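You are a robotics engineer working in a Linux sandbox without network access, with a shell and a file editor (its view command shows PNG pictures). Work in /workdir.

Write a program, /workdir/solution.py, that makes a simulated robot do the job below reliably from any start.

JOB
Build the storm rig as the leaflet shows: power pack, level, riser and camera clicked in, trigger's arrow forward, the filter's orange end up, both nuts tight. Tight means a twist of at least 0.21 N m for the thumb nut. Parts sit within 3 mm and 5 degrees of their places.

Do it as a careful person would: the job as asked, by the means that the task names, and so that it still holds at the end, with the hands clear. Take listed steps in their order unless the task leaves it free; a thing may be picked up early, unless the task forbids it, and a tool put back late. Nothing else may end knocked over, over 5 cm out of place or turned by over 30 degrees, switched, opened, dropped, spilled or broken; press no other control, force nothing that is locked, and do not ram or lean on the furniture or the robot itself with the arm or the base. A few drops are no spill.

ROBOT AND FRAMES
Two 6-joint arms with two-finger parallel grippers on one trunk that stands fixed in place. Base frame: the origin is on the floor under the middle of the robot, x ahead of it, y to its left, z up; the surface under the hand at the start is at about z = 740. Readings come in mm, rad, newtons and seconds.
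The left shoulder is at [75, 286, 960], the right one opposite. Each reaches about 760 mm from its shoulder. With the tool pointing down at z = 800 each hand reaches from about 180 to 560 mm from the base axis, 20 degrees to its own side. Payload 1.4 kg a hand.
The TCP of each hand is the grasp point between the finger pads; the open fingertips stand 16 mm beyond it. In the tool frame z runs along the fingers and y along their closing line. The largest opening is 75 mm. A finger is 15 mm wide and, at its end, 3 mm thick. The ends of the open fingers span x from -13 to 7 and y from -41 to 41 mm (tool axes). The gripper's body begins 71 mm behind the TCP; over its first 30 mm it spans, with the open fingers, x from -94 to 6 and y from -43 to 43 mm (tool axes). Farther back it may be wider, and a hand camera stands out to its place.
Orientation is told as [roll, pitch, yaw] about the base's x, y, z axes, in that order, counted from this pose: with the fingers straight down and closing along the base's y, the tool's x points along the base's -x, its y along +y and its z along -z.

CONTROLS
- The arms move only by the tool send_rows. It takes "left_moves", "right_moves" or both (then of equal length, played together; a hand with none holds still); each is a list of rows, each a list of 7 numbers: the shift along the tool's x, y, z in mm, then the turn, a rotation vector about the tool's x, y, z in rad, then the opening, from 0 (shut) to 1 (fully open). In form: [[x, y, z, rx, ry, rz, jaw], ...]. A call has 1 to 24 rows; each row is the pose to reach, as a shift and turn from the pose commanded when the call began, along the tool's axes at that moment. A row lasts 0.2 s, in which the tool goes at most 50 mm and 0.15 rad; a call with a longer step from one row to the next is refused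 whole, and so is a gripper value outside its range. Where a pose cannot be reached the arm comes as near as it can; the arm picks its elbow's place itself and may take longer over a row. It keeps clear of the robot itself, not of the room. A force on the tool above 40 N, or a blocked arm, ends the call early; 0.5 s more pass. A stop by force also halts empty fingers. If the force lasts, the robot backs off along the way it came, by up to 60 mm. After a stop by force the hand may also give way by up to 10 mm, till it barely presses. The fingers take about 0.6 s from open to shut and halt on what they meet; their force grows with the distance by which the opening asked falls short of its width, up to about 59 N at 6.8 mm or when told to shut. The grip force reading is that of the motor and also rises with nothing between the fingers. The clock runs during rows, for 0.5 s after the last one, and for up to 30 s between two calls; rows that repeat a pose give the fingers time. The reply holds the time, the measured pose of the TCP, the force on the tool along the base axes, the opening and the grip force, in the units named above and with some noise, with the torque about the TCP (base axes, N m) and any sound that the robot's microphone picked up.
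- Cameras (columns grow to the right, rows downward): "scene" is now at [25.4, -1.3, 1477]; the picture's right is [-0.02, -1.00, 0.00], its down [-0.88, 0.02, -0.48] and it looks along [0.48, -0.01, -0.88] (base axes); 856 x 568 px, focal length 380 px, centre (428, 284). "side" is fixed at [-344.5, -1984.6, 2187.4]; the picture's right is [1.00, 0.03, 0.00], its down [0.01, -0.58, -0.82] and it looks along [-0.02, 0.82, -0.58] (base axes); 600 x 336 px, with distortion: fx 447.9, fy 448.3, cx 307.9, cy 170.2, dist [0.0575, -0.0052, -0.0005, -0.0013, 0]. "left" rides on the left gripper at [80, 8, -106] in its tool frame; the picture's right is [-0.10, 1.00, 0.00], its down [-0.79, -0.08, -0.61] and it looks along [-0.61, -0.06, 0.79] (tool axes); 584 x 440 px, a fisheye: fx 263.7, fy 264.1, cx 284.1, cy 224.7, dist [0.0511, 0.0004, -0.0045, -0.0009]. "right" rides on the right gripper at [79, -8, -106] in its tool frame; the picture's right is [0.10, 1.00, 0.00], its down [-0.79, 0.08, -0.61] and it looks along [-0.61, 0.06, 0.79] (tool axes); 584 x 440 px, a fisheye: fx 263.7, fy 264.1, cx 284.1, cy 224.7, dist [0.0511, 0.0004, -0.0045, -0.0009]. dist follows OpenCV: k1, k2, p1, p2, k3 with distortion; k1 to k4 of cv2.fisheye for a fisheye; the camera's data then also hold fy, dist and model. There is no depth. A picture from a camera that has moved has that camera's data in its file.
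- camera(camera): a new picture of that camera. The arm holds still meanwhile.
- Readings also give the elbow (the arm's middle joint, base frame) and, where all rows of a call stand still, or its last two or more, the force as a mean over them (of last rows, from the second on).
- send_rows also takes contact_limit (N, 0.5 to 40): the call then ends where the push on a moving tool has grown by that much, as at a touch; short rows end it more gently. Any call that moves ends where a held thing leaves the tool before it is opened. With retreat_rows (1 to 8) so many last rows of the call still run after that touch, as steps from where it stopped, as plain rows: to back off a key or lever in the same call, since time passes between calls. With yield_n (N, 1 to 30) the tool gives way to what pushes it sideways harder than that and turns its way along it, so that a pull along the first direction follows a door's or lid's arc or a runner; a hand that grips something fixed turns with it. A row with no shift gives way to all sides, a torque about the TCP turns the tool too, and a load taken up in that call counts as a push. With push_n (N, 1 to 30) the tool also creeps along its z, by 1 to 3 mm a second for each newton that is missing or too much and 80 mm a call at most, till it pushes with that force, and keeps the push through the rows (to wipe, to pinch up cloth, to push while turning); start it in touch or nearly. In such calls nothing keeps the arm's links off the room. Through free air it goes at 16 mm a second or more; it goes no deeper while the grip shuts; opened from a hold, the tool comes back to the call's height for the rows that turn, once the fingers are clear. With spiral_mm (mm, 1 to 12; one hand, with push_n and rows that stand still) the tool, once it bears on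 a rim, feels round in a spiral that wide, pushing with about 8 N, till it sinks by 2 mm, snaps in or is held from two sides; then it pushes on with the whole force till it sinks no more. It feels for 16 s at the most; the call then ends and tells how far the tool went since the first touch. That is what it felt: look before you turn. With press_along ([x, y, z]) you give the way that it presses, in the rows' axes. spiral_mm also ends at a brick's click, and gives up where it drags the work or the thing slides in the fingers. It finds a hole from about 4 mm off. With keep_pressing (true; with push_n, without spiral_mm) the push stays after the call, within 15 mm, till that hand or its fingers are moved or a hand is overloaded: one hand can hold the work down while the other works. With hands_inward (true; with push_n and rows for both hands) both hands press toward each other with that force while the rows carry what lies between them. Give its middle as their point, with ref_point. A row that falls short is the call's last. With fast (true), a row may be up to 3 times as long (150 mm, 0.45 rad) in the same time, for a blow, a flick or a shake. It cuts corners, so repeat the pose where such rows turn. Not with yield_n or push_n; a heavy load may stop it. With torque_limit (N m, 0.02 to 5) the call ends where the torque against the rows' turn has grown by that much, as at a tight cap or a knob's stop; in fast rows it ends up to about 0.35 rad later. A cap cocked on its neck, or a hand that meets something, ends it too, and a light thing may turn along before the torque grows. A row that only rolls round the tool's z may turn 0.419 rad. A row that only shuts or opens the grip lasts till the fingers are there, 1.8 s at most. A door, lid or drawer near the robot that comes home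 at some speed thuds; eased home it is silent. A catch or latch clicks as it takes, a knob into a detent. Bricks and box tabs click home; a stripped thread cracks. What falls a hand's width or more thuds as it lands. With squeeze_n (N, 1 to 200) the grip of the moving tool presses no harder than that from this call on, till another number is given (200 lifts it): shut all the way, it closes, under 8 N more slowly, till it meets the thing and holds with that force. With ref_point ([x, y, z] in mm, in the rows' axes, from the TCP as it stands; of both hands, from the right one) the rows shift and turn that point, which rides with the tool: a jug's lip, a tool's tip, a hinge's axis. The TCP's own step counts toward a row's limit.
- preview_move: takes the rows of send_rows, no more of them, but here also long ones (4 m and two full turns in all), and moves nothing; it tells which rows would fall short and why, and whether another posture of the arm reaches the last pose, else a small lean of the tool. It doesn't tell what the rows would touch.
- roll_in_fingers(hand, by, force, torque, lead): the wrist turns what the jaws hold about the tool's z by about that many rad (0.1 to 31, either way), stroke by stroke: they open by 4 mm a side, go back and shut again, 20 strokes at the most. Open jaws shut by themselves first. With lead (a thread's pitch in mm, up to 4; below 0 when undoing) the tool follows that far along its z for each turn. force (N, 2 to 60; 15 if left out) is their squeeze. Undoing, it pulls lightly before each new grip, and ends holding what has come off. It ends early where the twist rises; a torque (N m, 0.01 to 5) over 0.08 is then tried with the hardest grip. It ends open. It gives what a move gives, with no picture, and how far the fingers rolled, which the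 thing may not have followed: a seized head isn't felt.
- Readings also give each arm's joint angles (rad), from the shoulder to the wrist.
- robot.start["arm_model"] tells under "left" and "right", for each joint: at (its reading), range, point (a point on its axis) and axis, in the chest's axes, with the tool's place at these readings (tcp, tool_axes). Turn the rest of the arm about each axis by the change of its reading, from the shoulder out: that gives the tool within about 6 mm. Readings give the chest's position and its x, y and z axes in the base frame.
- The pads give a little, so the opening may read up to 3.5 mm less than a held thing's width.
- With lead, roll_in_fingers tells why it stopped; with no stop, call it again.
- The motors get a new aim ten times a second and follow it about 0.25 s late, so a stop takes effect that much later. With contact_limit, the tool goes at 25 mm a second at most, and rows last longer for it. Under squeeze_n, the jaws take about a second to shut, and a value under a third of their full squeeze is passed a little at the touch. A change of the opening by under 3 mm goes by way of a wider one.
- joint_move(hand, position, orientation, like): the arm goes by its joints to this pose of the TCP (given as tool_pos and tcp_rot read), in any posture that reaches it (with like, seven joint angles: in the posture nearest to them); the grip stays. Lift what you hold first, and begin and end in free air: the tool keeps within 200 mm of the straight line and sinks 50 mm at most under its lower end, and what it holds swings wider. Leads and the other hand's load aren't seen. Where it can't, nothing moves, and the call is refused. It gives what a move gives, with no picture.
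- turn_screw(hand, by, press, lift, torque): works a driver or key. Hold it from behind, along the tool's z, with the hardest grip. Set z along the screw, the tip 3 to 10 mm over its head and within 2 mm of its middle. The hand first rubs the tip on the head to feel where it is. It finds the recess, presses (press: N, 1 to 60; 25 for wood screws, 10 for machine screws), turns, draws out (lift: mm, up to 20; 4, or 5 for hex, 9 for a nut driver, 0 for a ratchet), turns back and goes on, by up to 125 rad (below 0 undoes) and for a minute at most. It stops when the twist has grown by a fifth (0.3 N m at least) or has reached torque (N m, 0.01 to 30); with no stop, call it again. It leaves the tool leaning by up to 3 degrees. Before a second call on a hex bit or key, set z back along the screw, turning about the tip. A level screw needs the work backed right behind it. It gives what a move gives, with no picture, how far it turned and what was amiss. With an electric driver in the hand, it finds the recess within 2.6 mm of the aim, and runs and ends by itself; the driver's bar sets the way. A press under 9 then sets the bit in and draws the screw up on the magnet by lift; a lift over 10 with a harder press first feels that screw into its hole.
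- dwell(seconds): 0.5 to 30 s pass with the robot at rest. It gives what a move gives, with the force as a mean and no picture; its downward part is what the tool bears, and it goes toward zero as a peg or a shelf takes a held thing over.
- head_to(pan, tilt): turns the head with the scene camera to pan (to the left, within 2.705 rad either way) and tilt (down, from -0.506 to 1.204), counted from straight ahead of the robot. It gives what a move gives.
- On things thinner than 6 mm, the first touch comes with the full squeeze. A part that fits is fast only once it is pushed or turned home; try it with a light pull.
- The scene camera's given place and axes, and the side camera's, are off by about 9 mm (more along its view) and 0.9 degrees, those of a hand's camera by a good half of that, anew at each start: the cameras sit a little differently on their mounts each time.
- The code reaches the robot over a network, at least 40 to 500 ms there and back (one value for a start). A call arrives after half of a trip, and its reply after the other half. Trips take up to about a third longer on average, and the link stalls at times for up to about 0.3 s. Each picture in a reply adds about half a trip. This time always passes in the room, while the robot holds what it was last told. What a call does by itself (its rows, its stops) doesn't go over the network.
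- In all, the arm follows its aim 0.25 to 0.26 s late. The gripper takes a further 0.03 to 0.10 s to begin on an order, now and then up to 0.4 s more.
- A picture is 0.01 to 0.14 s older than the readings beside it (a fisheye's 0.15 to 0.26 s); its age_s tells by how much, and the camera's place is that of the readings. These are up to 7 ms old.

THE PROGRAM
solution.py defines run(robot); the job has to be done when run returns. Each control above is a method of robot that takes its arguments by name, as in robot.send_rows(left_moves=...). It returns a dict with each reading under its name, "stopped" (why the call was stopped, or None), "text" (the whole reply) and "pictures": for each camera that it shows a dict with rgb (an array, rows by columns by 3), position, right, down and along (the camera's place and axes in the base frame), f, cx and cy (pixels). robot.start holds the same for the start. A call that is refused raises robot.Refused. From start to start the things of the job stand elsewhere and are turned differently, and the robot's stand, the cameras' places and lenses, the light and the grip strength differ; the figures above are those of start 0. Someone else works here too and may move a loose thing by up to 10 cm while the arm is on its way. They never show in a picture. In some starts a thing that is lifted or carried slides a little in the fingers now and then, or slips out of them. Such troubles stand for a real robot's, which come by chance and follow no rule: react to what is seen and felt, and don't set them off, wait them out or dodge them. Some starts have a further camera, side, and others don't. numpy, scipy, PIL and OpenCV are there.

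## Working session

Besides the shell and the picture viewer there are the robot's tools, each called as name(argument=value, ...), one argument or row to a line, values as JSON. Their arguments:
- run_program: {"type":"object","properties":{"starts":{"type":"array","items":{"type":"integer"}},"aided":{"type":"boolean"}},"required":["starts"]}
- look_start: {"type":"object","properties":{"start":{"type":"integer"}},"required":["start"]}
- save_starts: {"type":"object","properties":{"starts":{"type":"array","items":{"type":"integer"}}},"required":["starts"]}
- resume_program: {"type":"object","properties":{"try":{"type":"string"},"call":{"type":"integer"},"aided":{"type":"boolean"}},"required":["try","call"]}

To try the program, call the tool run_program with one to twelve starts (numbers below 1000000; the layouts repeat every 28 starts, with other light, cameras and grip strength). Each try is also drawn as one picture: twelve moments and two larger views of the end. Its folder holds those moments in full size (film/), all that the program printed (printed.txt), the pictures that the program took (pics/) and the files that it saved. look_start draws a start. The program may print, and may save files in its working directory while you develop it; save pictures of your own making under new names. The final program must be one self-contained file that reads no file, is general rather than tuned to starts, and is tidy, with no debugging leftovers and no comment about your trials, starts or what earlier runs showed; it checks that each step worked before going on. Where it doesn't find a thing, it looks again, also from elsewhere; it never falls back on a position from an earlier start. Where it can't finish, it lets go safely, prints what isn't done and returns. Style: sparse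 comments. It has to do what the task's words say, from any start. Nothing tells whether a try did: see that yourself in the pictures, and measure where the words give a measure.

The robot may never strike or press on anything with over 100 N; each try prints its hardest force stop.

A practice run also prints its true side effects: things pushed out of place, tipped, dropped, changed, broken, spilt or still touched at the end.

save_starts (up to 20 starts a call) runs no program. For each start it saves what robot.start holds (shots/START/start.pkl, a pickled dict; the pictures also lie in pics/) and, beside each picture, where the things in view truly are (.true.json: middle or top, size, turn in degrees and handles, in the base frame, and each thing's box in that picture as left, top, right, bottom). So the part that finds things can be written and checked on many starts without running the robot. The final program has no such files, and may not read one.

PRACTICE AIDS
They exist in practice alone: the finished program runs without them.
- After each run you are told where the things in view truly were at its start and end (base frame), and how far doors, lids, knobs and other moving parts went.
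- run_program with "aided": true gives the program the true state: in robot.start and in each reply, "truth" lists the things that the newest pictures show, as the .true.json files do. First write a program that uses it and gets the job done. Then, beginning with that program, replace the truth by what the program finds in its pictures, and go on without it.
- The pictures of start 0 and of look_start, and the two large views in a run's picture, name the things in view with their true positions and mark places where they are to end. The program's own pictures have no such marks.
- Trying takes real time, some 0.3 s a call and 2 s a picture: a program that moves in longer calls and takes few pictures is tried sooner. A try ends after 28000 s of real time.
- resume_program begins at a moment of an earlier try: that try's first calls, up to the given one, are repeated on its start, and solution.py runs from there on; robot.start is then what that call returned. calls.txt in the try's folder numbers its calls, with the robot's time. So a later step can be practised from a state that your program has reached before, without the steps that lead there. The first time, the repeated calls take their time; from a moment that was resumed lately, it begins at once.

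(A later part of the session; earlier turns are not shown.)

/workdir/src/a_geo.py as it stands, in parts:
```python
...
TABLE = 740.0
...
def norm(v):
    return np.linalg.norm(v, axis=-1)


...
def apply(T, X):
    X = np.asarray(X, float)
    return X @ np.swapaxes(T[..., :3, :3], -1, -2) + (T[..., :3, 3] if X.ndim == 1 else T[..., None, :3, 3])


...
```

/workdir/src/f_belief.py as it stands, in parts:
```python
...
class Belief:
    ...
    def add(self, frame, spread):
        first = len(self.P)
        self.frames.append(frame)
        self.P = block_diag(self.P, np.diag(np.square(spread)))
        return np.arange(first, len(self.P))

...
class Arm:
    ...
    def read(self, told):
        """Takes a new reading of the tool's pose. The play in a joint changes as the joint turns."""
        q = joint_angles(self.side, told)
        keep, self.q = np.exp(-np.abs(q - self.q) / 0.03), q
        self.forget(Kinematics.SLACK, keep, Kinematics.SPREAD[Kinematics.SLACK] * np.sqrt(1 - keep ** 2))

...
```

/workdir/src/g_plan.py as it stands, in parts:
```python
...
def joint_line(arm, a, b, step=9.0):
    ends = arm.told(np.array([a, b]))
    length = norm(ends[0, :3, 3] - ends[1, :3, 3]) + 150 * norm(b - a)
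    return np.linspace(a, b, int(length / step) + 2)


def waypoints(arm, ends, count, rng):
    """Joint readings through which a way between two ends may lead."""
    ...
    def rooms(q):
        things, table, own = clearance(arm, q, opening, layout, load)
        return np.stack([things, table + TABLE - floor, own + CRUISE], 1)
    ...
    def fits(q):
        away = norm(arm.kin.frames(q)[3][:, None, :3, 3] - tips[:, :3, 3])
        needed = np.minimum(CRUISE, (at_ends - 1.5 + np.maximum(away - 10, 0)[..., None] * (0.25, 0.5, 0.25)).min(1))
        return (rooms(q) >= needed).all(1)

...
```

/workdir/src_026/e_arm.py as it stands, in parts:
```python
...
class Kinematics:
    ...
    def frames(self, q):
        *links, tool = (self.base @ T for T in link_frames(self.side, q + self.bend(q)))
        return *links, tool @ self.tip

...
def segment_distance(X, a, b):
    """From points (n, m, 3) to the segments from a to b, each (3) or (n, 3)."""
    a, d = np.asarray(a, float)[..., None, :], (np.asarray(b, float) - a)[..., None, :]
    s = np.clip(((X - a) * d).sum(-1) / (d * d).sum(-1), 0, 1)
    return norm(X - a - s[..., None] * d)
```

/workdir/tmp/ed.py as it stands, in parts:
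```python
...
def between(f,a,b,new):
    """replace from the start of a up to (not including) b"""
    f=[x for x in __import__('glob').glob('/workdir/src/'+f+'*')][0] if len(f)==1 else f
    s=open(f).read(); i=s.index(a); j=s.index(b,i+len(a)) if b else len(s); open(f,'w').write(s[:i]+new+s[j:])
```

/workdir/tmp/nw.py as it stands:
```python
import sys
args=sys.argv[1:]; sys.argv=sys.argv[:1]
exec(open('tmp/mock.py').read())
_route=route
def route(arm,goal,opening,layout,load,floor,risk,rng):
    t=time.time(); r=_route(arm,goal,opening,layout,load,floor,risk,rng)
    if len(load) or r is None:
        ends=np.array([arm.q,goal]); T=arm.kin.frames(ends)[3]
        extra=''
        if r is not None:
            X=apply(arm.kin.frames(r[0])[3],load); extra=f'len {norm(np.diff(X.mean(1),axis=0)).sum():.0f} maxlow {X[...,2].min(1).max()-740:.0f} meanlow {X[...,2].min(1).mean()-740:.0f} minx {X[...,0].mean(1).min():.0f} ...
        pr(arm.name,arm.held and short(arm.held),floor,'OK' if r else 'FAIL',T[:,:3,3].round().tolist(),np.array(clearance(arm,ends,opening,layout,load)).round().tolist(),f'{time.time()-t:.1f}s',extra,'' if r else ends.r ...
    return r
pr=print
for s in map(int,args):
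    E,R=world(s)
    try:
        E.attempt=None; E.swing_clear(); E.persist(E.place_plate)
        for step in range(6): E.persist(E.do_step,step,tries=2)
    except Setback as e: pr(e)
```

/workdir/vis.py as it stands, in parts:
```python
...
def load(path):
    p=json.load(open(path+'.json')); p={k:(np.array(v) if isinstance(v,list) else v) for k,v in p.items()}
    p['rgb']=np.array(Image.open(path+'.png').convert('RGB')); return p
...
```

```bash
cd /workdir && cat tmp/mock.py tmp/ed.py; cat src/c_parts.py
```

```text
"""no-vision mock: python tmp/mock.py layouts..."""
exec(open('dev.py').read())
import re
class Mock:
    class Refused(Exception): pass
    def __init__(s,st): s.start=st; s.r={k:v for k,v in st.items() if k!='pictures'}; s.n=0; s.rows=0; s.log=[]; s.pics=0
    def note(s,*a):
        if a[0] not in('state','mark','look','survey'): s.log.append(a)
    def send_rows(s,**kw):
        s.n+=1; h='left' if 'left_moves' in kw else 'right'; rows=np.array(kw[h+'_moves']); arm=s.E.arms[h=='right']; s.rows+=len(rows)
        P=twist(np.vstack([np.zeros(6),rows[:,:6]])); a,b=gap(P[:-1],P[1:])
        if a.max()>50 or b.max()>.15 or len(rows)>24: raise s.Refused(f'step {a.max()} {b.max()} {len(rows)}')
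        T=arm.told(arm.q)@P[-1]
        if 'contact_limit' in kw and arm.held and kw['contact_limit']<10: T=raised(T,2 if kw['contact_limit']==6 else 5) if arm.held.kind is not TRIGGER else T
        s.r[h+'_tool_pos']=T[:3,3]; s.r[h+'_tcp_rot']=Rotation.from_matrix((T@TOOL_DOWN)[:3,:3]).as_euler('xyz')
        w=rows[-1,6]*75; s.r[h+'_grip_width']=w if w>0 or not arm.grip else arm.grip.width-.5
        return {**s.r,'stopped':None,'text':'',**({'heard':'snap'} if 'push_n' in kw else {})}
    def roll_in_fingers(s,**kw): return {**s.r,'stopped':'twist','text':''}
def world(s):
    f=f'tmp/world{s}.pkl'; st=pickle.load(open(f'shots/{s}/start.pkl','rb')); R=Mock(st)
    if not os.path.exists(f):
        E=Builder(R); from_truth(E,truth_of(s),.5); v=E.view(st['pictures']['scene'])
        for t in E.loose(): E.track(v,t)
        E.outline_table(v); E.find(v,E.things[2],.3); E.outline_table(v); from_truth(E,truth_of(s),.5); E.belief.P*=0.02
        open(f,'wb').write(freeze(E))
    E=R.E=thaw(open(f,'rb').read(),R)
    for a in E.arms: a.nudge(Kinematics.MEAN-a.kin.values)
    for t in E.things: t.examined=True; t.setbacks=Counter(); t.rack=(t.parent,t.local); t.haunts=[]
    return E,R
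class Seen(dict):
    def __missing__(s,k): return True
def look(s,arm,*a):
    s.robot.pics+=1
    for t in dict.fromkeys([*s.loose(),*a]):
        if norm(s.middle(t)-arm.camera.T[:3,3])<330+2*t.shape.reach: s.belief.measure(s.belief.relation(t,arm.camera),np.zeros(6),[.8,.8,.8,.01,.01,.01])
    return None,Seen()
def why(E,step):
    K=STEPS[step][0]; base,at,*_=E.seat_of(step)
    for part in E.present():
        if part.kind is K and part not in E.fitted.values():
            for tag,T,lay,offs,play in (('pick',part.T,without(E.layout(part),part),lift_offsets(K),9),('seat',base.T@at,without(E.layout(base),part),seat_offsets(K),4)):
                ok=0; best=-9; blk={}
                for arm in E.arms:
                    for g in usable_grips(K):
                        if np.isfinite(grip_costs(arm,g,K,T,lay,offs,play).min()): ok+=1; continue
                        rm=joint_room(arm.kin.joints(T@pose(offs)@(K.twins@g.T)[:,None])).min(1).max(); best=max(best,rm)
                        if np.isfinite(grip_costs(arm,g,K,T,{},offs,play).min()):
                            b=tuple(sorted({short(t) for t in lay if not np.isfinite(grip_costs(arm,g,K,T,{t:lay[t]},offs,play).min())})); blk[b]=blk.get(b,0)+1
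                if not ok: E.note('PRINT',f'  {tag} at {T[:2,3].round()} yaw {np.degrees(yaw_of(T)):.0f} dist {min(norm(T[:2,3]-(60,y)) for y in (-300,300)):.0f} room {best:.2f} {blk}')
def screw(s,nut,seat):
    y=max((s.stroke_range(arm,nut,usable_grips(NUT)[0]) for arm in s.arms),key=len); s.note('span',np.ptp(y) if len(y) else 0); nut.local=seat.at
Skills.screw=screw; Skills.see_held=lambda *a:True; Eyes.look=look; Eyes.survey=lambda s:None; Builder.search=lambda s:None
for s in map(int,sys.argv[1:]):
    E,R=world(s); t0=time.time(); out=[]; pr=print; print=lambda *a:R.note('PRINT',*a)
    miss=[short(t) for t in E.things if not t.known]
    try:
        E.attempt=None; E.swing_clear(); E.persist(E.place_plate)
        for step in range(len(STEPS)):
            if STEPS[step][0] is NUT and sum(t.kind is NUT and t.known and t not in E.fitted.values() for t in E.things)==0: continue
            E.persist(E.do_step,step,tries=4)
    except Setback as e:
        open(f'tmp/fail{s}.pkl','wb').write(freeze(E))
        why(E,len(E.fitted))
    print=pr
    for l in R.log:
        if l[0]=='plate': out.append(f'({l[1][0]:.0f},{l[1][1]:.0f},{l[2]:.0f})->({l[3][0]:.0f},{l[3][1]:.0f},{l[4]:.0f})'+''.join('~'+n.split()[-1][:4] for n in l[5]))
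        if l[0]=='step': out.append(l[2].split()[-1][:3]+f':{l[3][0]}{l[4]:.0f}'+(f'[{l[5]:.0f}]' if l[5]>6 else '')+'>'*l[6])
        if l[0] in('aside','drag'): out.append({'aside':'~','drag':'DRAG'}[l[0]]+l[1].split()[-1][:4]+'X'*(l[2] is None))
        if l[0]=='pass': out.append(f'PASS{l[2][0]}{l[4]:.0f}')
        if l[0]=='span': out.append(f'<{l[1]:.1f}>')
        if l[0]=='PRINT': out.append('\n    !!'+l[1])
    print(s,miss or '',' '.join(out),f'| {R.n}c {R.rows}r {R.pics}p {time.time()-t0:.0f}s',flush=True)
def sub(f,a,b,n=1):
    f=[x for x in __import__('glob').glob('/workdir/src/'+f+'*')][0] if len(f)==1 else f
    s=open(f).read(); assert s.count(a)>=1,(f,a); open(f,'w').write(s.replace(a,b) if n==0 else s.replace(a,b,n))
def between(f,a,b,new):
    """replace from the start of a up to (not including) b"""
    f=[x for x in __import__('glob').glob('/workdir/src/'+f+'*')][0] if len(f)==1 else f
    s=open(f).read(); i=s.index(a); j=s.index(b,i+len(a)) if b else len(s); open(f,'w').write(s[:i]+new+s[j:])
# ---------------------------------------------------------------- the kit

# Colours of level faces against the table's, and how bright upright faces are against level ones.
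BLACK, SHINY_BLACK, HOLE = (0.26, 0.26, 0.26, 0.62), (0.3, 0.26, 0.18, 0.6), (0.13, 0.12, 0.12, 1)
GREY, SCREEN, SLATE = (0.5, 0.51, 0.53, 0.62), (0.5, 0.52, 0.52, 0.62), (0.55, 0.64, 0.7, 0.7)
SILVER, BRASSY, STEEL = (0.88, 0.87, 0.85, 0.77), (1.0, 0.9, 0.6, 0.7), (0.72, 0.71, 0.71, 1)
WHITE, PAPER, CLEAR = (1.1, 1.09, 1.05, 0.85), (1.25, 1.22, 1.18, 1), (0.85, 0.82, 0.78, 1)
YELLOW, ORANGE, AMBER = (1.13, 0.91, 0.3, 0.65), (1.25, 0.66, 0.34, 0.56), (0.66, 0.3, 0.14, 1)
RED, DARK_RED, LIME = (1.0, 0.36, 0.33, 0.6), (0.29, 0.05, 0.04, 1), (1.1, 1.22, 0.48, 0.7)
GREEN, BLUE, MIRROR = (0.46, 0.82, 0.55, 0.6), (0.35, 0.54, 0.79, 0.61), (0.88, 0.88, 0.88, 0.93)
ALONG_Y, ALONG_X = (0, PI), (PI / 2, -PI / 2)
ENDS, SIDES, FLAT = [(0, 0), (0, 180)], [(0, 90), (180, 90), (90, 90), (-90, 90)], [(90, 90)]
TILTS = np.radians([-25, -12, 0, 10, 20, 30, 38, 44, 50, 60, 70, 80])


@dataclass(eq=False)
class Grip:
    """The tool's pose in a part's frame. Only a fine grip serves to put the part into its seat."""
    T: np.ndarray
    width: float
    fine: bool
    cost: float


def grip(point, closings, width, cost=0.0, tilts=TILTS):
    """Ways to take a part with the fingertips at `point`. A cost of 3 or more means: for shifting it only."""
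    closing, tilt = grid(closings, tilts).T
    T = pose(point) @ spin(2, closing) @ spin(0, PI) @ spin(2, PI) @ spin(1, -tilt) @ pose((0, 0, -8))
    return [Grip(t, width, cost < 3, cost + a * a * (1 if a > 0 else 3)) for t, a in zip(T, tilt)]


def shows_foot(grip):
    x, _, z = inv(grip.T)[:3, 3] - (80, 0, -106)
    return x < 0.04 * z


class Kind:
    """A sort of thing. Its grips are given but for its symmetry.

    turns: how many turns about z leave it the same (0: round); entry: where it begins to enter its seat;
    lift: how high it comes free; drop: how far over its seat the fingers have to leave it;
    top: where fingertips can press it home; clicks: whether it has to click in;
    falls: how it can lie after a fall, in degrees as for Shape.lying.
    """

    def __init__(self, name, solids, turns=1, grips=(), entry=0.0, lift=10.0, drop=0.0, mass=0.05, top=None,
                 clicks=False, falls=()):
        self.name, self.shape, self.mass, self.top, self.clicks = name, Shape(solids), mass, top, clicks
        self.rests = [self.shape.lying(*np.radians(fall)) for fall in falls]
        self.grips = [replace(g, cost=g.cost + 2 * (not shows_foot(g))) for g in grips]
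        self.lift, self.drop = lift, drop
        self.entry = entry * EZ if np.isscalar(entry) else np.array(entry, float)
        self.round, self.period = not turns, 2 * PI / (turns or 24)
        self.twins = spin(2, np.arange(turns or 24) * self.period)


def plate_solids():
    solids = [box(YELLOW, 250, 170, (4, 9)), rod(SHINY_BLACK, 26, (88, -64), (9, 16), bore=18.7)]
    for s in (-1, 1):
        solids += frame(SHINY_BLACK, (97 * s, -20), (17, 17), (23.6, 23.6), (9, 41))
        solids.append(rod(BRASSY, 8, (92 * s, 52), (9, 34.5), fillet=1.3))
    return (solids + frame(SHINY_BLACK, (0, 58), (73, 41), (77.4, 44.8), (9, 21.8))
            + frame(SHINY_BLACK, (0, -8), (37.4, 47.4), (44.8, 54.8), (9, 22.7)))


def camera_solids():
    return [box(BLACK, 123, (10, 51.5), (8.8, 62.4), 2), box(SILVER, 123, (10, 51.5), (62.4, 78), 1.5),
            rod(BLACK, 58.8, (0, 42), (-50, 8), 1), rod(SILVER, 58.8, (0, 42), (8, 10), 1),
            box(BLACK, 70, (-52, -50), (8, 78)), box(BLACK, (-61.1, -37.9), (-5.7, 14), (11.7, 62.8), 5),
            rod(BLACK, 20, (39.9, 31.8), (78, 83.5)), rod(BLACK, 18, (-32, 33.7), (78, 83.5)),
            rod(RED, 8.8, (-51, 21.7), (78, 81)), box(SILVER, 38, (11, 50.5), (78, 90), top=(30, (18.8, 51.5))),
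            box(SILVER, (6, 12), (22.8, 46.6), (90, 96.8)), box(SILVER, (-12, -6), (22.8, 46.6), (90, 96.8)),
            box(SCREEN, (-42.3, 35.2), (50.5, 51.8), (13.9, 58.3)), box(BLACK, 21.8, (48.5, 52), (70.1, 85.7)),
            box(BLACK, 36.5, (-9.7, 44), (0, 8))]


def holder_solids():
    solids = [box(GREY, 84, (3.6, 11.5), (77, 83)), box(PAPER, 24.2, (5, 10.2), (82, 83.1)),
              box(GREY, 82, (-11.4, 3.2), (0, 3.3))]
    for s in (-1, 1):
        solids.append(box(GREY, (38.4 * s, 42 * s), (-11.4, 11.5), (0, 82)))
        solids += [box(GREY, (x * s, 42 * s), y, (0, 82))
                   for x, y in ((31.1, (8.8, 11.5)), (32.1, (3.6, 6.2)), (32.1, (-5.6, 0.4)), (32.1, (-11.4, -8.6)))]
    return solids


ARROW = [[(-0.05, -15, z), (0.05, -15, z), (6.1, -4.9, z), (-6.1, -4.9, z)] for z in (29, 30.1)]
POST_SOLIDS = [box(STEEL, 16, 16, (0, 186)), rod(SILVER, 8, (0, 0), (186, 204), fillet=1)]

PLATE = Kind('ground plate', plate_solids(), 1,
             grip((0, -8, 20), ALONG_X, 44.8, 3) + grip((0, -8, 20), ALONG_Y, 54.8, 3), lift=0, mass=1.1)
LEVEL = Kind('bubble level', [rod(MIRROR, 25, (0, 0), (7, 18.8), fillet=1), rod(MIRROR, 17.5, (0, 0), (0, 7)),
                              rod(LIME, 21, (0, 0), (18, 18.9))], 0,
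             grip((0, 0, 19), [0], 25), entry=7, top=(0, 0, 19), clicks=True, falls=[*ENDS, (0, 62), (0, 90)])
PACK = Kind('power pack', [box(BLACK, 70.6, 38.4, (1.5, 40), 2), box(BLACK, 71, 39, (0, 1.5)),
                           box(GREEN, 66.6, (-14.3, -8.2), (39, 40.1))], 2,
            grip((0, 0, 30), [0], 38.4) + grip((22, 0, 32), ALONG_Y, 38.4, 3) + grip((0, 0, 32), [PI / 2], 70.6, 4),
            entry=13, mass=0.2, top=(0, 0, 40), clicks=True, falls=ENDS + SIDES)
WEIGHT = Kind('round weight', [rod(GREY, 50, (0, 0), (0, 16), fillet=1, bore=10.5),
                               rod(HOLE, 10.5, (0, 0), (0, 15))], 0,
              grip((0, 0, 11.5), [0], 50) + grip((-4, 0, 14), [0], 50, 3, TILTS[4:9]), entry=25.5, mass=0.25,
              top=(0, 0, 16), falls=[(0, 0), (0, 90)])
RISER = Kind('camera riser', [box(BLUE, 36.3, 46.3, (0, 39.7)), box(BLUE, 48.1, 66, (39.7, 45)),
                              *frame(BLUE, (0, 0), (38.1, 56.3), (48.1, 66), (45, 52)),
                              box(RED, (23, 28), 28, (40.4, 48.5), 0.8)], 1,
             grip((0, 0, 46), ALONG_Y, 66) + [g for s in (-1, 1) for g in grip((14 * s, 0, 47), ALONG_Y, 66, 3)
                                              + grip((0, 26 * s, 47), [-s * PI / 2], 48.1, 3)],
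             entry=13.7, top=(0, 0, 45), clicks=True, falls=[*ENDS, (0, 76), (180, 81), (90, 76), (-90, 76)])
CAMERA = Kind('silver camera', camera_solids(), 1,
              grip((32, 30.7, 66), ALONG_Y, 41.5) + grip((40, 30.7, 64), ALONG_Y, 41.5, 0.5)
              + grip((0, -20, 44), ALONG_X, 58.8, 3) + grip((-28, 30.7, 73), ALONG_Y, 41.5, 3.5), entry=7,
              mass=0.5, top=(0, 30, 96.8), clicks=True,
              falls=[(0, 0), *SIDES, (-90, 166), (-23, 90), (-150, 90)])
TRIGGER = Kind('lightning trigger', [box(ORANGE, 34, (-19.7, 22.5), (6, 30), 2.5), prism(BLACK, *ARROW),
                                     rod(BLACK, 13, (0, 18), (-22.4, -19), 1), box(BLACK, 18, (-7.5, 10.5), (0, 2)),
                                     box(BLACK, 10, (-5, 8), (2, 6))], 1,
               grip((0, 1.4, 20), ALONG_X, 34) + grip((0, 0, 21), ALONG_Y, 45, 3), entry=(0, 22, 0),
               falls=[*ENDS, *SIDES, (0, 37), (180, 37)])
HOLDER = Kind('filter holder', holder_solids(), 1,
              grip((0, 7.5, 82), ALONG_Y, 8) + [g for s in (-1, 1) for g in grip((38 * s, 0, 66), ALONG_Y, 23, 3)
                                                + grip((36.6 * s, 0, 62), ALONG_X, 11, 3.5)], entry=75,
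              top=(0, 7.5, 83), falls=ENDS + SIDES)
DARK_FILTER = Kind('square dark filter', [box(BLACK, 75, 2, (0, 75))], 2,
                   [g for x in (0, -20, 20) for g in grip((x, 0, 71), [0], 2, abs(x) / 20)], entry=79.7, lift=24,
                   drop=22, falls=FLAT)
TALL_FILTER = Kind('tall graduated filter',
                   [box(colour, 75, 2, z) for colour, z in
                    zip(np.linspace(CLEAR, AMBER, 6), itertools.pairwise((0, 42, 47, 52, 57, 63, 100)))], 2,
                   [g for x in (0, -20, 20) for g in grip((x, 0, 94), [0], 2, abs(x) / 20)], entry=79.7, lift=24,
                   top=(0, 0, 100), falls=FLAT)
FILTERS = DARK_FILTER, TALL_FILTER
POST = Kind('roof post', POST_SOLIDS, 4,
            [g for z in (172, 140, 110) for g in grip((0, 0, z), [0], 16, (172 - z) / 200)],
            entry=32, lift=34, top=(0, 0, 204), falls=FLAT)
RACKED = *FILTERS, POST
ROOF = Kind('rain roof', [box(SLATE, 230, 160, (0, 3)), box(BLACK, 69, 13.6, (3, 24), 1.5)]
            + [rod(SILVER, 8.5, (97 * s, 0), (2.5, 3.1)) for s in (-1, 1)], 2,
            grip((0, 0, 15), [0], 13.6) + grip((0, 0, 16), [PI / 2], 69, 2), entry=18, falls=ENDS)
NUT = Kind('thumb nut', [rod(RED, 30, (0, 0), (4.5, 14), fillet=0.7, bore=8.4), rod(RED, 16, (0, 0), (0, 4.5)),
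                         rod(DARK_RED, 8.4, (0, 0), (4.5, 13.7))], 0,
           grip((0, 0, 11), [0], 30, 0, [0]) + grip((0, 0, 11.5), [0], 30, 3), entry=15, drop=6,
           falls=[*ENDS, (0, 90)])
FILTER_STAND = Kind('filter stand', [box(WHITE, 111, 64, (0, 5))]
                    + [box(WHITE, 82.8, (17 * s, 24 * s), (5, 21)) for s in (-1, 1)], 2)
POST_STAND = Kind('post stand', [box(WHITE, 115, 37, (0, 5))]
                  + [box(WHITE, (22.6 * s, 47.4 * s), 24.8, (5, 30)) for s in (-1, 1)], 2)
LEAFLET = Kind('leaflet', [prism(PAPER, *[[(x, y + d, z) for x, d in ((-210, 0), (210, 0), (210, 3), (-210, 3))]
                                          for y, z in ((0, 0), (148, 257))])])
SHELF = Shape([box(GREY, (-200, 159), 860, (793, 856))], 50)

# The leaflet's order: part, the step that it sits on (None: the plate), and its place there.
STEPS = [(LEVEL, None, (88, -64, 9)), (PACK, None, (0, 58, 9)),
         (WEIGHT, None, (-92, 52, 9)), (WEIGHT, None, (92, 52, 9)),
         (RISER, None, (0, -8, 9)), (CAMERA, 4, (0, -17.2, 45)), (TRIGGER, 5, (0, 34, 92)),
         (HOLDER, 5, (0, -58.2, 3)), (DARK_FILTER, 7, (0, 1.9, 3.3)), (TALL_FILTER, 7, (0, -7.1, 3.3)),
         (POST, None, (97, -20, 9)), (POST, None, (-97, -20, 9)), (ROOF, None, (0, -20, 195)),
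         (NUT, 12, (97, 0, 3)), (NUT, 12, (-97, 0, 3))]
```

```bash
cd /workdir && cat src/h_eyes.py
```

```text
# ---------------------------------------------------------------- seeing

Fit = namedtuple('Fit', 'M prior spread info merit')
# What gives a thing away: a colour, the heights at which it shows, and the width of that patch.
CUES = {PLATE: (YELLOW, [9], 200), ROOF: (SLATE, [3], 190), LEAFLET: (PAPER, [90, 130, 170], 250),
        RISER: (BLUE, [35], 50), NUT: (RED, [10], 28), LEVEL: (LIME, [18], 18), TRIGGER: (ORANGE, [20], 36),
        FILTER_STAND: (AMBER, [85, 95], 40), CAMERA: (BLACK, [35], 100), POST_STAND: (STEEL, [40, 70, 100, 130], 14),
        PACK: (BLACK, [22], 50), WEIGHT: (GREY, [10], 48), HOLDER: (GREY, [10, 25, 45, 65], 50)}
KIT = [*CUES, WEIGHT, NUT]
IN_STANDS = {FILTER_STAND: [(DARK_FILTER, pose((0, -20.5, 5)) @ spin(0, 0.03)), (TALL_FILTER, pose((0, 20.5, 5)) @ spin(0, 0.03))],
             POST_STAND: [(POST, pose((-35, 0, 5))), (POST, pose((35, 0, 5)))]}
MERITS = (0.62, 0.48)
UPRIGHT = np.array([0.15, 0.002, 0.002])
ADRIFT = np.array([4, 4, 4, 0.1, 0.1, 0.1])
BETWEEN_VIEWS = np.diag(np.square([1.2, 1.2, 1.2, 0.01, 0.01, 0.01]))


def on_table(shift, turn):
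    return np.r_[shift, shift, UPRIGHT, turn]


def levelled(T, z=TABLE):
    return standing(T[0, 3], T[1, 3], yaw_of(T), z)


class Eyes:
    """Keeps track of the arms and of the things on the table."""

    def __init__(self, robot):
        self.robot, self.belief, self.rng = robot, Belief(), np.random.default_rng(0)
        self.arms = [Arm(self.belief, name) for name in ('left', 'right')]
        self.neck = Frame(self.belief, np.eye(4), np.zeros(6))
        self.head = Frame(self.belief, np.eye(4), [6, 6, 9, 0.012, 0.012, 0.012], self.neck)
        self.sounds, self.whites, self.table = [], {}, np.array([[200.0, -600], [750, 350]])
        self.take(robot.start)
        for arm in self.arms:
            arm.mount = inv(arm.told(arm.q)) @ told_pose(robot.start['pictures'][arm.name])
            arm.camera = Frame(self.belief, arm.mount, [4, 4, 7, 0.007, 0.007, 0.007], arm)
        self.things = [Thing(self.belief, kind) for kind in sorted(KIT, key=KIT.index)]
        self.plate = self.things[0]
        for stand in self.things[:]:
            for kind, local in IN_STANDS.get(stand.kind, ()):
                self.things.append(Thing(self.belief, kind))
                self.things[-1].reset(stand, local, [1.2, 0.8, 0.4, 0.02, 0.006, 0.015])
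                self.things[-1].known, self.things[-1].rack = True, (stand, local)

    def take(self, reply):
        for arm in self.arms:
            turn = Rotation.from_euler('xyz', reply[arm.name + '_tcp_rot']).as_matrix()
            arm.read(pose(reply[arm.name + '_tool_pos'], turn) @ TOOL_DOWN)
            arm.opening = reply[arm.name + '_grip_width']
        return self.listen(reply)

    def listen(self, reply):
        self.sounds += re.findall(r'\w+', str(reply.get('heard', '')))
        return reply

    def clicked(self):
        return [sound for sound in self.sounds if sound in ('snap', 'pop')][-1:] == ['snap']

    def present(self):
        return [t for t in self.things if all(u.known for u in self.things if t.rides_on(u))]

    def riders(self, thing):
        return [t for t in self.things if t.rides_on(thing) and t.known or t is thing]

    # -- pictures

    def picture(self, arm=None):
        name = arm.name if arm else 'scene'
        return self.view(self.listen(self.robot.camera(camera=name))['pictures'][name], arm)

    def view(self, picture, arm=None):
        if not arm:
            self.neck.local = told_pose(picture)
        view = View(picture, arm.camera if arm else self.head)
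        for other in self.arms:
            links = UPPER_BALLS, FOREARM_BALLS, WRIST_BALLS, hand_balls(other.opening)
            for T, balls in zip(other.kin.frames(other.q), links[:0 if other is arm else 2 if other.held else 4]):
                view.block(apply(T, balls[:, :3]), balls[:, 3] + 3)
        spots = grid(*(np.linspace(40, n - 40, 34) for n in view.size))
        ground = self.ground(view, spots)
        bare = view.shows(spots) & (ground > self.table[0]).all(1) & (ground < self.table[1]).all(1)
        bare &= first_hits(self.scene(view), view.rays(spots))[1] < 0
        self.whites[arm] = view.balance(spots[bare], self.whites.get(arm, 150.0))
        return view

    @staticmethod
    def ground(view, uv):
        eye, rays = view.camera.T[:3, 3], view.rays(uv) @ view.camera.T[:3, :3].T
        return eye[:2] + rays[:, :2] * (TABLE - eye[2]) / np.minimum(rays[:, 2:], -0.01)

    def scene(self, view, apart=()):
        to_camera = inv(view.camera.T)
        scene = [(t.shape, to_camera @ t.T) for t in self.present() if t not in apart] + [(SHELF, to_camera)]
        for arm in self.arms:
            if arm.held or arm.camera is view.camera:
                hand = fingers(FINGER_ROOTS, arm.opening) + ([] if arm in apart else fingers(FINGER_TIPS, arm.opening))
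                scene += [(shape, to_camera @ arm.T @ L) for shape, L in hand + [(GRIPPER_BODY, np.eye(4))]]
        return scene

    def match(self, view, thing):
        riders = self.riders(thing)
        return Match(view, [(t.shape, inv(thing.T) @ t.T) for t in riders], self.scene(view, riders))

    # -- following what is known

    def fit(self, match, M, spread, turns=None):
        """The best fit near M. `turns` are tried about the subject's z on top of its doubt."""
        size, J = match.size(M), match.pixel_rates(M)[1]
        loose = np.sqrt(np.diag(J @ spread @ J.T).max() + size ** 2 * np.diag(spread)[3:].max())
        starts = [(M, M)]
        if turns is not None or loose > 2:
            pace = np.clip(3.5 / size, 0.06, 0.2)
            count = int(min(2.5 * np.sqrt(spread[5, 5]), 0.5) / pace)
            found = sorted(match.search(M, spread, np.arange(-count, count + 1) * pace if turns is None else turns),
                           key=lambda item: -item[0])
            starts = []
            for score, N in found:
                if score > 0.7 * found[0][0] and all(gap(N, other)[1] > 0.5 for other, _ in starts):
                    starts.append((N, M if turns is None else pose(M[:3, 3], N[:3, :3])))
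        fits = []
        for N, prior in starts[:4]:
            reach = np.clip(min(2.5 * loose, size / 6), 3, 9)
            N, share, info = match.refine(N, prior, spread, np.geomspace(reach, 2, 3 + (reach > 5)))
            fits.append(Fit(N, prior, spread, info, share * np.sqrt(match.colours(N)[1])))
        return max(fits, key=lambda fit: fit.merit, default=Fit(M, M, spread, np.zeros((6, 6)), 0.0))

    def accept(self, view, frame, fit):
        after = np.linalg.inv(np.linalg.inv(fit.spread) + fit.info)
        self.belief.correct(self.belief.relation(frame, view.camera), fit.spread, untwist(inv(fit.prior) @ fit.M), after)

    def expected(self, view, frame):
        M = inv(view.camera.T) @ frame.T
        blur = norm(M[:3, 3]) / view.f[0]
        noise = np.r_[np.full(3, 0.1 + 0.25 * blur), np.full(3, 0.002 + 0.002 * blur)]
        return M, self.belief.spread(frame, view.camera) + np.diag(noise ** 2)

    def see_fingers(self, view, arm):
        match = Match(view, fingers(FINGER_TIPS, arm.opening), self.scene(view, [arm]))
        M, spread = self.expected(view, arm)
        fit = self.fit(match, M, spread)
        if fit.merit > 0.5:
            self.accept(view, arm, fit)

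    def track(self, view, thing, learn=True, least=0.45):
        """True if the thing shows where it is expected, False if it should but doesn't, None if it is out of sight."""
        match, (M, spread) = self.match(view, thing), self.expected(view, thing)
        in_sight = match.colours(M)[0]
        if in_sight < 0.15:
            return None
        fit = self.fit(match, M, spread)
        shift = untwist(inv(M) @ fit.M)
        surprise = shift @ np.linalg.solve(spread, shift)
        if fit.merit > least and surprise < (40 if fit.merit < 0.7 else 80):
            if learn:
                self.accept(view, thing, fit)
            return True
        return False if in_sight > 0.6 else None

    def middle(self, thing):
        return apply(thing.T, thing.shape.middle)

    def loose(self):
        return [t for t in self.things if t.known and t.parent is None]

    def look(self, arm, *subjects):
        """Follows what a hand's camera shows, the subjects each by itself. Gives the view and what was seen."""
        view, seen = self.picture(arm), {}
        away = {t: norm(self.middle(t) - view.camera.T[:3, 3]) for t in self.loose() if t.kind is not LEAFLET}
        if not arm.held:
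            self.see_fingers(view, arm)
        near = sorted((t for t in away if away[t] < 330 + 2 * t.shape.reach), key=lambda t: away[t] / t.shape.reach)
        racked = [t for t in self.things if t.parent in near and t.parent.kind in IN_STANDS]
        for thing in dict.fromkeys([*near, *racked, *subjects]):
            seen[thing] = self.track(view, thing)
        for thing in near:
            in_sight = self.match(view, thing).colours(inv(view.camera.T) @ thing.T)[0]
            missed = seen[thing] is False and any(seen.values())
            if not thing.fallen and (missed or not thing.examined and in_sight > 0.7 and away[thing] < 340):
                seen[thing] = self.examine(view, thing, seen[thing])
            if seen[thing]:
                thing.misses = 0
        return view, seen

    def examine(self, view, thing, seen):
        """Makes sure which way round a thing stands, and looks for it near by if it has been moved."""
        if thing.examined and not thing.kind.grips:
            return None
        match, spot = self.match(view, thing), self.middle(thing)[:2]
        merit = self.fit(match, *self.expected(view, thing)).merit if seen else 0.0
        if not (seen and thing.kind.round):
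            seen = self.find(view, thing, max(merit + 0.04, 0.55), [spot], 4) or seen
        if not seen:
            spots = [other for other in self.likely_spots(view, thing, 8) if norm(other - spot) < 160]
            seen = any(self.find(view, thing, least, spots) for least in MERITS)
        if not seen and norm(self.middle(thing) - view.camera.T[:3, 3]) < 340:
            thing.misses += 1
            if not thing.examined or thing.misses > 1 and thing is not self.plate:
                thing.not_at.append(spot)
                thing.lose()
        thing.examined |= seen
        return seen

    # -- finding things

    def unexplained(self, view, apart=()):
        """A mask of the pixels that show the table's top or something on it that is not accounted for."""
        uv = grid(*(np.arange(1.5, n, 4) for n in view.size))
        rays = view.rays(uv)
        free = (first_hits(self.scene(view, apart), rays, -0.5)[1] < 0) & view.shows(uv)
        return cv2.resize(np.float32(free.reshape(len(np.unique(uv[:, 0])), -1).T), tuple(view.size)) > 0.9

    def likely_spots(self, view, thing, count):
        """Places on the table where the thing's telling colour shows and nothing known accounts for it."""
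        colour, heights, width = CUES[thing.kind]
        xs, ys = (np.arange(a, b, 5.0) for a, b in zip(*self.table + ((-15,), (15,))))
        uv = view.pixel(grid(heights, xs, ys)[:, [1, 2, 0]] + TABLE * EZ)
        tones = view.sample(uv, view.tones)
        sign = np.max([likeness(tones, tone(np.multiply(colour[:3], shade))) for shade in (1, colour[3])], 0)
        sign *= np.clip(norm(tones - tone(np.ones(3))) / 0.15 - 0.5, 0, 1)
        free = view.sample(uv, np.float32(self.unexplained(view, self.riders(thing))))
        if np.ptp(colour[:3]) < 0.05:
            ground = self.ground(view, uv)
            free *= ((ground > self.table[0] + 10) & (ground < self.table[1] - 10)).all(1)
        sign, free = (cv2.GaussianBlur(v.reshape(len(heights), len(xs), -1).mean(0), (0, 0), width / 16)
                      for v in (sign * free, free))
        sign /= 0.2 + 0.8 * free
        if view.camera is not self.head:
            sign *= np.hypot(xs[:, None] - view.camera.T[0, 3], ys - view.camera.T[1, 3]) < 420
        spots = []
        while len(spots) < count and sign.max() > 0.08:
            i, j = np.unravel_index(sign.argmax(), sign.shape)
            spots.append((xs[i], ys[j]))
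            cv2.circle(sign, (int(j), int(i)), int(5 + width / 10), 0, -1)
        return spots

    def scan(self, view, match, T, doubt, alike):
        """The best fit about the pose T, turned any way unless it looks alike from all sides."""
        M, seen = inv(view.camera.T) @ T, adjoint(inv(T)) @ view.camera.jacobian()
        count = 1 if alike else int(2 * PI / np.clip(6 / match.size(M), 0.13, 0.26)) + 1
        spread = seen @ self.belief.P @ seen.T + np.diag(np.square(doubt))
        return self.weighed(match, self.fit(match, M, spread, np.arange(count) * 2 * PI / count))

    @staticmethod
    def weighed(match, fit):
        in_sight = match.colours(fit.M)[0]
        return fit._replace(merit=fit.merit * (0.7 + 0.3 * in_sight) * (in_sight > 0.35))

    def ruled_out(self, thing, T, merit):
        return merit < 0.7 and any(norm(apply(T, thing.shape.middle)[:2] - wrong) < 20 for wrong in thing.not_at)

    def find(self, view, thing, merit, spots=None, shift=None):
        """Looks for a thing that stands upright on the table."""
        match, shift, best = self.match(view, thing), shift or 4 + thing.shape.reach / 7, None
        for spot in self.likely_spots(view, thing, 5) if spots is None else spots:
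            fit = self.scan(view, match, standing(*spot, 0) @ pose(-match.middle * (1, 1, 0)),
                            [shift, shift, 0.6, 0.006, 0.006, 0.15], thing.kind.round)
            if fit.merit > merit and not self.ruled_out(thing, view.camera.T @ fit.M, fit.merit):
                best, merit = fit, fit.merit
            if merit > 0.8:
                break
        if best is None:
            return False
        thing.reset(None, levelled(view.camera.T @ best.M), on_table(40, 0.3))
        thing.known, thing.misses = True, 0
        M, spread = self.expected(view, thing)
        N, _, info = self.match(view, thing).refine(best.M, M, spread, (2,))
        self.accept(view, thing, Fit(N, M, spread, info, merit))
        return True

    def outline_table(self, view):
        """Finds the rectangle that takes in the most of the table's colour and the least of any other."""
        xs, ys = np.arange(120, 1050, 8.0), np.arange(-1000, 800, 8.0)
        uv = view.pixel(grid(xs, ys, [TABLE]))
        off = np.abs(view.sample(uv, cv2.blur(view.tones, (3, 3))) - tone(np.ones(3)))
        gain = ((off < (0.6, 0.2, 0.2)).all(1) - 0.5) * view.sample(uv, np.float32(self.unexplained(view)))
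        gain, spans = gain.reshape(len(xs), -1), [slice(None), slice(None)]
        for axis in (1, 0, 1, 0):
            total = np.cumsum(gain[spans[0]].sum(0) + 0.1 if axis else gain[:, spans[1]].sum(1) + 0.1)
            last = (total - np.minimum.accumulate(total)).argmax()
            spans[axis] = slice(total[:last + 1].argmin(), last + 1)
        if len(xs[spans[0]]) > 30 and len(ys[spans[1]]) > 60:
            self.table = np.array([xs[spans[0]][[0, -1]], ys[spans[1]][[0, -1]]]).T

    def find_missing(self, view, merits=MERITS):
        for merit in merits:
            for thing in self.things:
                if not (thing.known or thing.fallen) and self.find(view, thing, merit):
                    thing.examined = False
                    if thing.kind is LEAFLET and view.camera is self.head:
                        self.outline_table(view)

    def survey(self):
        """Checks every thing with the head camera and looks for those that are missing."""
        view = self.picture()
        if not self.plate.known:
            self.outline_table(view)
        for thing in self.loose():
            if thing.fallen or thing.examined and not thing.kind.grips:
                continue
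            if self.track(view, thing, learn=False) is False and self.find(view, thing, MERITS[0]):
                thing.examined = False
        self.find_missing(view)
        return view

    # -- finding what has fallen

    def odd_spots(self, view, thing, count):
        """Points on the table or on things, where the picture shows the thing's colours instead of theirs."""
        xs, ys = (np.arange(1.0, n, 3) for n in view.size)
        uv, eye = grid(xs, ys), view.camera.T[:3, 3]
        depth, owner, colours, _ = first_hits(self.scene(view, [thing]), view.rays(uv), up=view.camera.T[2, :3])
        rays = view.rays(uv) @ view.camera.T[:3, :3].T
        depth = np.minimum(depth, (TABLE - eye[2]) / np.minimum(rays[:, 2], -0.01))
        X, tones = eye + depth[:, None] * rays, view.sample(uv, view.tones).reshape(len(xs), -1, 3)
        due = tone(np.where(owner[:, None] < 0, 1.0, colours)).reshape(tones.shape)
        odd = np.min([norm(tones - np.roll(due, shift, (0, 1))) for shift in grid([-1, 0, 1], [-1, 0, 1])], 0)
        own = np.max([likeness(tones, tone(shade * colour[:3])) for colour in np.unique(thing.shape.colours, axis=0)
                      for shade in (1, colour[3])], 0)
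        sign = (own * np.clip(odd / 0.4 - 0.5, 0, 1)).ravel() * view.shows(uv) * (depth > 90)
        sign *= ((X[:, :2] > self.table[0]) & (X[:, :2] < self.table[1])).all(1)
        away = norm(X[:, :2] - self.middle(thing)[:2])
        blur = np.median(thing.shape.hi - thing.shape.lo) * view.f[0] / np.median(depth[np.argsort(away)[:50]]) / 9 + 0.5
        sign = cv2.GaussianBlur(sign.reshape(len(xs), -1), (0, 0), blur).ravel() / (1 + away / 200)
        spots = []
        while len(spots) < count and sign.max() > 0.06:
            i = sign.argmax()
            spots.append(X[i] + rays[i] / min(rays[i, 2], -0.4) * np.min(thing.shape.hi - thing.shape.lo) / 2 * (1, 1, 0))
            sign[norm(uv - uv[i]) < 8 * blur] = 0
        return spots

    def lying_poses(self, view, thing, spots):
        """The ways in which a fallen thing may lie at these spots or at its haunts: (merit, pose, rest), best first."""
        others, shift, found = self.scene(view, [thing]), 3 + thing.shape.reach / 6, []
        for spot, rest in itertools.product(spots, thing.kind.rests):
            fit = self.scan(view, Match(view, [(thing.shape, rest)], others), pose(spot),
                            [shift, shift, 3, 0.04, 0.04, 0.15], thing.kind.round and abs(rest[2, 2]) > 0.99)
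            found.append((fit.merit, view.camera.T @ fit.M @ rest, rest))
        for T in thing.haunts:
            match = self.match(view, thing)
            fit = self.weighed(match, self.fit(match, inv(view.camera.T) @ T, np.diag(ADRIFT ** 2)))
            found.append((fit.merit, view.camera.T @ fit.M, None))
        return sorted((item for item in found if not self.ruled_out(thing, item[1], item[0])), key=lambda item: -item[0])

    def agree(self, sights, T, root):
        """Fits one pose to several pictures, each given as a match and the inverse of its camera's pose."""
        spread = root @ root.T
        for match, C in sights:
            fit = self.fit(match, C @ T, spread + BETWEEN_VIEWS)
            if fit.merit > 0.35:
                T, spread = inv(C) @ fit.M, np.linalg.inv(np.linalg.inv(fit.spread) + fit.info)
        fits = [self.fit(match, C @ T, BETWEEN_VIEWS) for match, C in sights]
        weights = [match.colours(fit.M)[0] + 0.05 for (match, _), fit in zip(sights, fits)]
        return np.average([fit.merit for fit in fits], weights=weights) * min(1, 0.6 + 0.3 * sum(weights)), T

    def decide(self, thing, sights, guesses):
        """Takes the guess at a fallen thing's pose that suits all the pictures best. False if none does."""
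        options = []
        for _, T, rest in guesses:
            merit, T = self.agree(sights, T, np.diag(ADRIFT))
            options.append((merit - 0.05, T, np.diag(ADRIFT / 2), False))
            if rest is not None:
                z = min((TABLE, self.plate.T[2, 3] + 9), key=lambda z: abs((T @ inv(rest))[2, 3] - z))
                root = adjoint(inv(rest)) * on_table(3, 0.08)
                merit, T = self.agree(sights, levelled(T @ inv(rest), z) @ rest, root)
                options.append((merit, levelled(T @ inv(rest), z) @ rest, root, z == TABLE and rest[2, 2] > 0.99))
        merit, T, root, upright = max(options, key=lambda option: option[0], default=(0, None, None, None))
        self.note('decide', thing.kind.name, [(round(o[0], 2), round(np.degrees(lean_of(o[1])))) for o in options])
        if merit > 0.42:
            thing.reset(None, T, root)
            thing.known, thing.examined, thing.fallen = True, True, not upright
        return thing.known
```

```bash
cd /workdir && sed -n '/^def route/,/^def steps_of/p' src_026/g_plan.py; sed -n '/def travel/,/def park/p' src_026/i_hands.py
```

```text
def route(arm, goal, opening, layout, load, other, rng, floor):
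    """Joint readings that lead the arm to `goal`, closely spaced, and the room at each; None if there is no way."""
    ends = np.array([arm.q, goal])
    tips = arm.kin.frames(ends)[3]

    def rooms(q):
        things, table, own = clearance(arm, q, opening, layout, load, other)
        return np.stack([things, table + TABLE - floor, own + CRUISE], 1)
    at_ends = rooms(ends)

    def fits(q):
        away = norm(arm.kin.frames(q)[3][:, None, :3, 3] - tips[:, :3, 3])
        needed = np.minimum(CRUISE, (at_ends - 1.5 + np.maximum(away - 10, 0)[..., None] * (0.25, 0.5, 0.25)).min(1))
        return (rooms(q) >= needed).all(1)

    for count in (0, 40, 160)[:2 if floor > TABLE else 3]:
        lifted = [arm.kin.joints(raised(T @ pose((0, 0, -back)), height))
                  for T in tips for back, height in ((0, 30), (0, 70), (0, 130), (50, 0), (90, 40))]
        mixed = ends[0] + rng.uniform(-0.15, 1.15, (count, 1)) * (goal - ends[0])
        mixed += rng.normal(size=(count, 6)) * 0.25 - rng.uniform(size=(count, 1)) * (0, 0.7, 0.3, -0.5, 0, 0)
        nodes = np.vstack([lifted, mixed])
        nodes = nodes[joint_room(nodes) > 0.03]
        nodes = np.vstack([ends, nodes[fits(nodes)] if len(nodes) else nodes])
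        lengths = norm((nodes[:, None] - nodes) * (1, 1, 0.8, 0.5, 0.5, 0.4)) + 0.05
        passed = set()
        for _ in range(40 + 2 * count):
            before = dijkstra(lengths, indices=1, return_predecessors=True)[1]
            if before[0] < 0:
                break
            chain = [0]
            while chain[-1] != 1:
                chain.append(before[chain[-1]])
            for a, b in zip(chain, chain[1:]):
                if (a, b) not in passed and not fits(joint_line(arm, nodes[a], nodes[b])).all():
                    lengths[a, b] = lengths[b, a] = np.inf
                    break
                passed.add((a, b))
            else:
                path = np.vstack([joint_line(arm, nodes[a], nodes[b], 4.0)[1:] for a, b in zip(chain, chain[1:])])
                return path, (rooms(path)[:, :2] + (0, floor - TABLE)).min(1)
    return None


def steps_of(kind):
    def travel(self, arm, q):
        """Goes to joint readings, if it can at a height where nothing that has been moved can be in the way."""
        load = apply(inv(arm.T) @ arm.held.T, arm.held.shape.skin) if arm.held else ()
        for floor in (TABLE + 95, TABLE):
            found = route(arm, q, max(arm.opening, arm.jaw), self.layout(), load, self.other(arm), self.rng, floor)
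            if found:
                if self.follow(arm, found[0], np.clip(1.1 * found[1], 10, ROW_MM)):
                    raise Setback(f'the {arm.name} arm was stopped on its way')
                return
        raise NoWay(f'there is no free way for the {arm.name} arm')

    def park(self, arm):
```

```bash
cd /workdir && cat > tmp/e1.py <<'EOF'
exec(open('tmp/ed.py').read())
between('g','    for count in (50, 130) if len(load)','def steps_of','''    for count in (50, 130, 300) if len(load) else (0, 40, 160)[:2 if floor > TABLE else 3]:
        nodes = waypoints(arm, ends, count, rng)
        nodes = np.vstack([ends, nodes[fits(nodes)] if len(nodes) else nodes])
        scaled, edges = nodes * (1, 1, 0.8, 0.5, 0.5, 0.4) + 1e-9 * rng.normal(size=nodes.shape), np.triu_indices(len(nodes), 1)
        lengths = norm(scaled[:, None] - scaled) + 0.05
        if len(load):
            X = apply(arm.kin.frames((nodes[:, None] + nodes) / 2)[3], load.mean(0))
            risks = risk(X)
            halves = norm(X - np.diagonal(X).T) * (risks + np.diagonal(risks)) / 600
            lengths += halves + halves.T
        passed, lengths = set(), np.triu(lengths, 1)
        for _ in range(40 + count):
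            before = dijkstra(lengths, False, 1, True)[1]
            if before[0] < 0:
                break
            chain = [0]
            while chain[-1] != 1:
                chain.append(before[chain[-1]])
            for a, b in {tuple(sorted(edge)) for edge in itertools.pairwise(chain)} - passed:
                blocked = np.flatnonzero(~fits(q := joint_line(arm, nodes[a], nodes[b])))
                if len(blocked):
                    spot = scaled[a] + (scaled[b] - scaled[a]) * blocked[len(blocked) // 2] / (len(q) - 1)
                    near = segment_distance(spot, scaled[edges[0]], scaled[edges[1]])[:, 0]
                    lengths[edges] *= 1 + np.clip(1 - near / 0.3, 0, 1)
                    lengths[a, b] = np.inf
                    break
                passed.add((a, b))
            else:
                path = np.vstack([joint_line(arm, nodes[a], nodes[b], 4.0)[1:] for a, b in itertools.pairwise(chain)])
                return path, (rooms(path)[:, :2] + (0, floor - TABLE)).min(1)
    return None


''')
EOF
python tmp/e1.py; (python tmp/nw.py 0 > tmp/a0.txt 2>&1 &  python tmp/nw.py 1 > tmp/a1.txt 2>&1; wait); cut -c1-230 tmp/a0.txt tmp/a1.txt
```

```text
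left nut 746.0 OK [[238.0, 5.0, 779.0], [428.0, 456.0, 781.0]] [[45.0, 33.0], [20.0, 22.0], [16.0, 153.0]] 0.3s len 775 maxlow 247 meanlow 143 minx 240 
right leve 746.0 OK [[235.0, -101.0, 787.0], [329.0, -128.0, 803.0]] [[38.0, 20.0], [20.0, 36.0], [19.0, 79.0]] 0.1s len 99 maxlow 36 meanlow 32 minx 237 
right pack 746.0 OK [[570.0, -169.0, 785.0], [300.0, -596.0, 787.0]] [[8.0, 45.0], [20.0, 22.0], [162.0, 175.0]] 0.7s len 709 maxlow 229 meanlow 106 minx 280 
right pack 746.0 OK [[321.0, -578.0, 798.0], [390.0, 9.0, 820.0]] [[45.0, 20.0], [20.0, 42.0], [167.0, 143.0]] 0.4s len 724 maxlow 186 meanlow 99 minx 304 
right weig 746.0 OK [[558.0, -14.0, 778.0], [336.0, 88.0, 813.0]] [[20.0, 20.0], [20.0, 54.0], [188.0, 26.0]] 0.2s len 274 maxlow 88 meanlow 62 minx 339 
left weig 746.0 OK [[688.0, 201.0, 777.0], [426.0, -76.0, 812.0]] [[30.0, 20.0], [20.0, 54.0], [197.0, 106.0]] 0.4s len 508 maxlow 84 meanlow 66 minx 391 
right rise 746.0 OK [[569.0, -381.0, 814.0], [334.0, -25.0, 837.0]] [[45.0, 20.0], [20.0, 43.0], [195.0, 96.0]] 0.6s len 759 maxlow 155 meanlow 86 minx 279 
right came 746.0 OK [[410.0, -241.0, 834.0], [361.0, -45.0, 895.0]] [[44.0, 19.0], [20.0, 81.0], [187.0, 88.0]] 0.6s len 364 maxlow 103 meanlow 68 minx 327 
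left leve 746.0 OK [[494.0, -2.0, 787.0], [280.0, -179.0, 803.0]] [[24.0, 18.0], [20.0, 36.0], [182.0, 30.0]] 0.1s len 328 maxlow 66 meanlow 46 minx 273 
right pack 746.0 OK [[488.0, -218.0, 798.0], [376.0, -66.0, 820.0]] [[8.0, 20.0], [20.0, 42.0], [224.0, 153.0]] 0.1s len 211 maxlow 43 meanlow 37 minx 375 
left weig 746.0 OK [[325.0, 385.0, 779.0], [346.0, 22.0, 814.0]] [[20.0, 20.0], [20.0, 54.0], [56.0, 111.0]] 0.3s len 622 maxlow 197 meanlow 114 minx 247 
left weig 746.0 OK [[583.0, 242.0, 778.0], [390.0, -154.0, 813.0]] [[45.0, 20.0], [20.0, 54.0], [210.0, 67.0]] 0.2s len 515 maxlow 162 meanlow 98 minx 394 
right rise 746.0 OK [[220.0, -318.0, 814.0], [312.0, -82.0, 837.0]] [[36.0, 20.0], [20.0, 43.0], [9.0, 79.0]] 0.2s len 303 maxlow 49 meanlow 42 minx 220 
right came 746.0 OK [[390.0, -334.0, 834.0], [334.0, -109.0, 895.0]] [[45.0, 19.0], [20.0, 81.0], [139.0, 68.0]] 0.4s len 287 maxlow 85 meanlow 63 minx 296 
```

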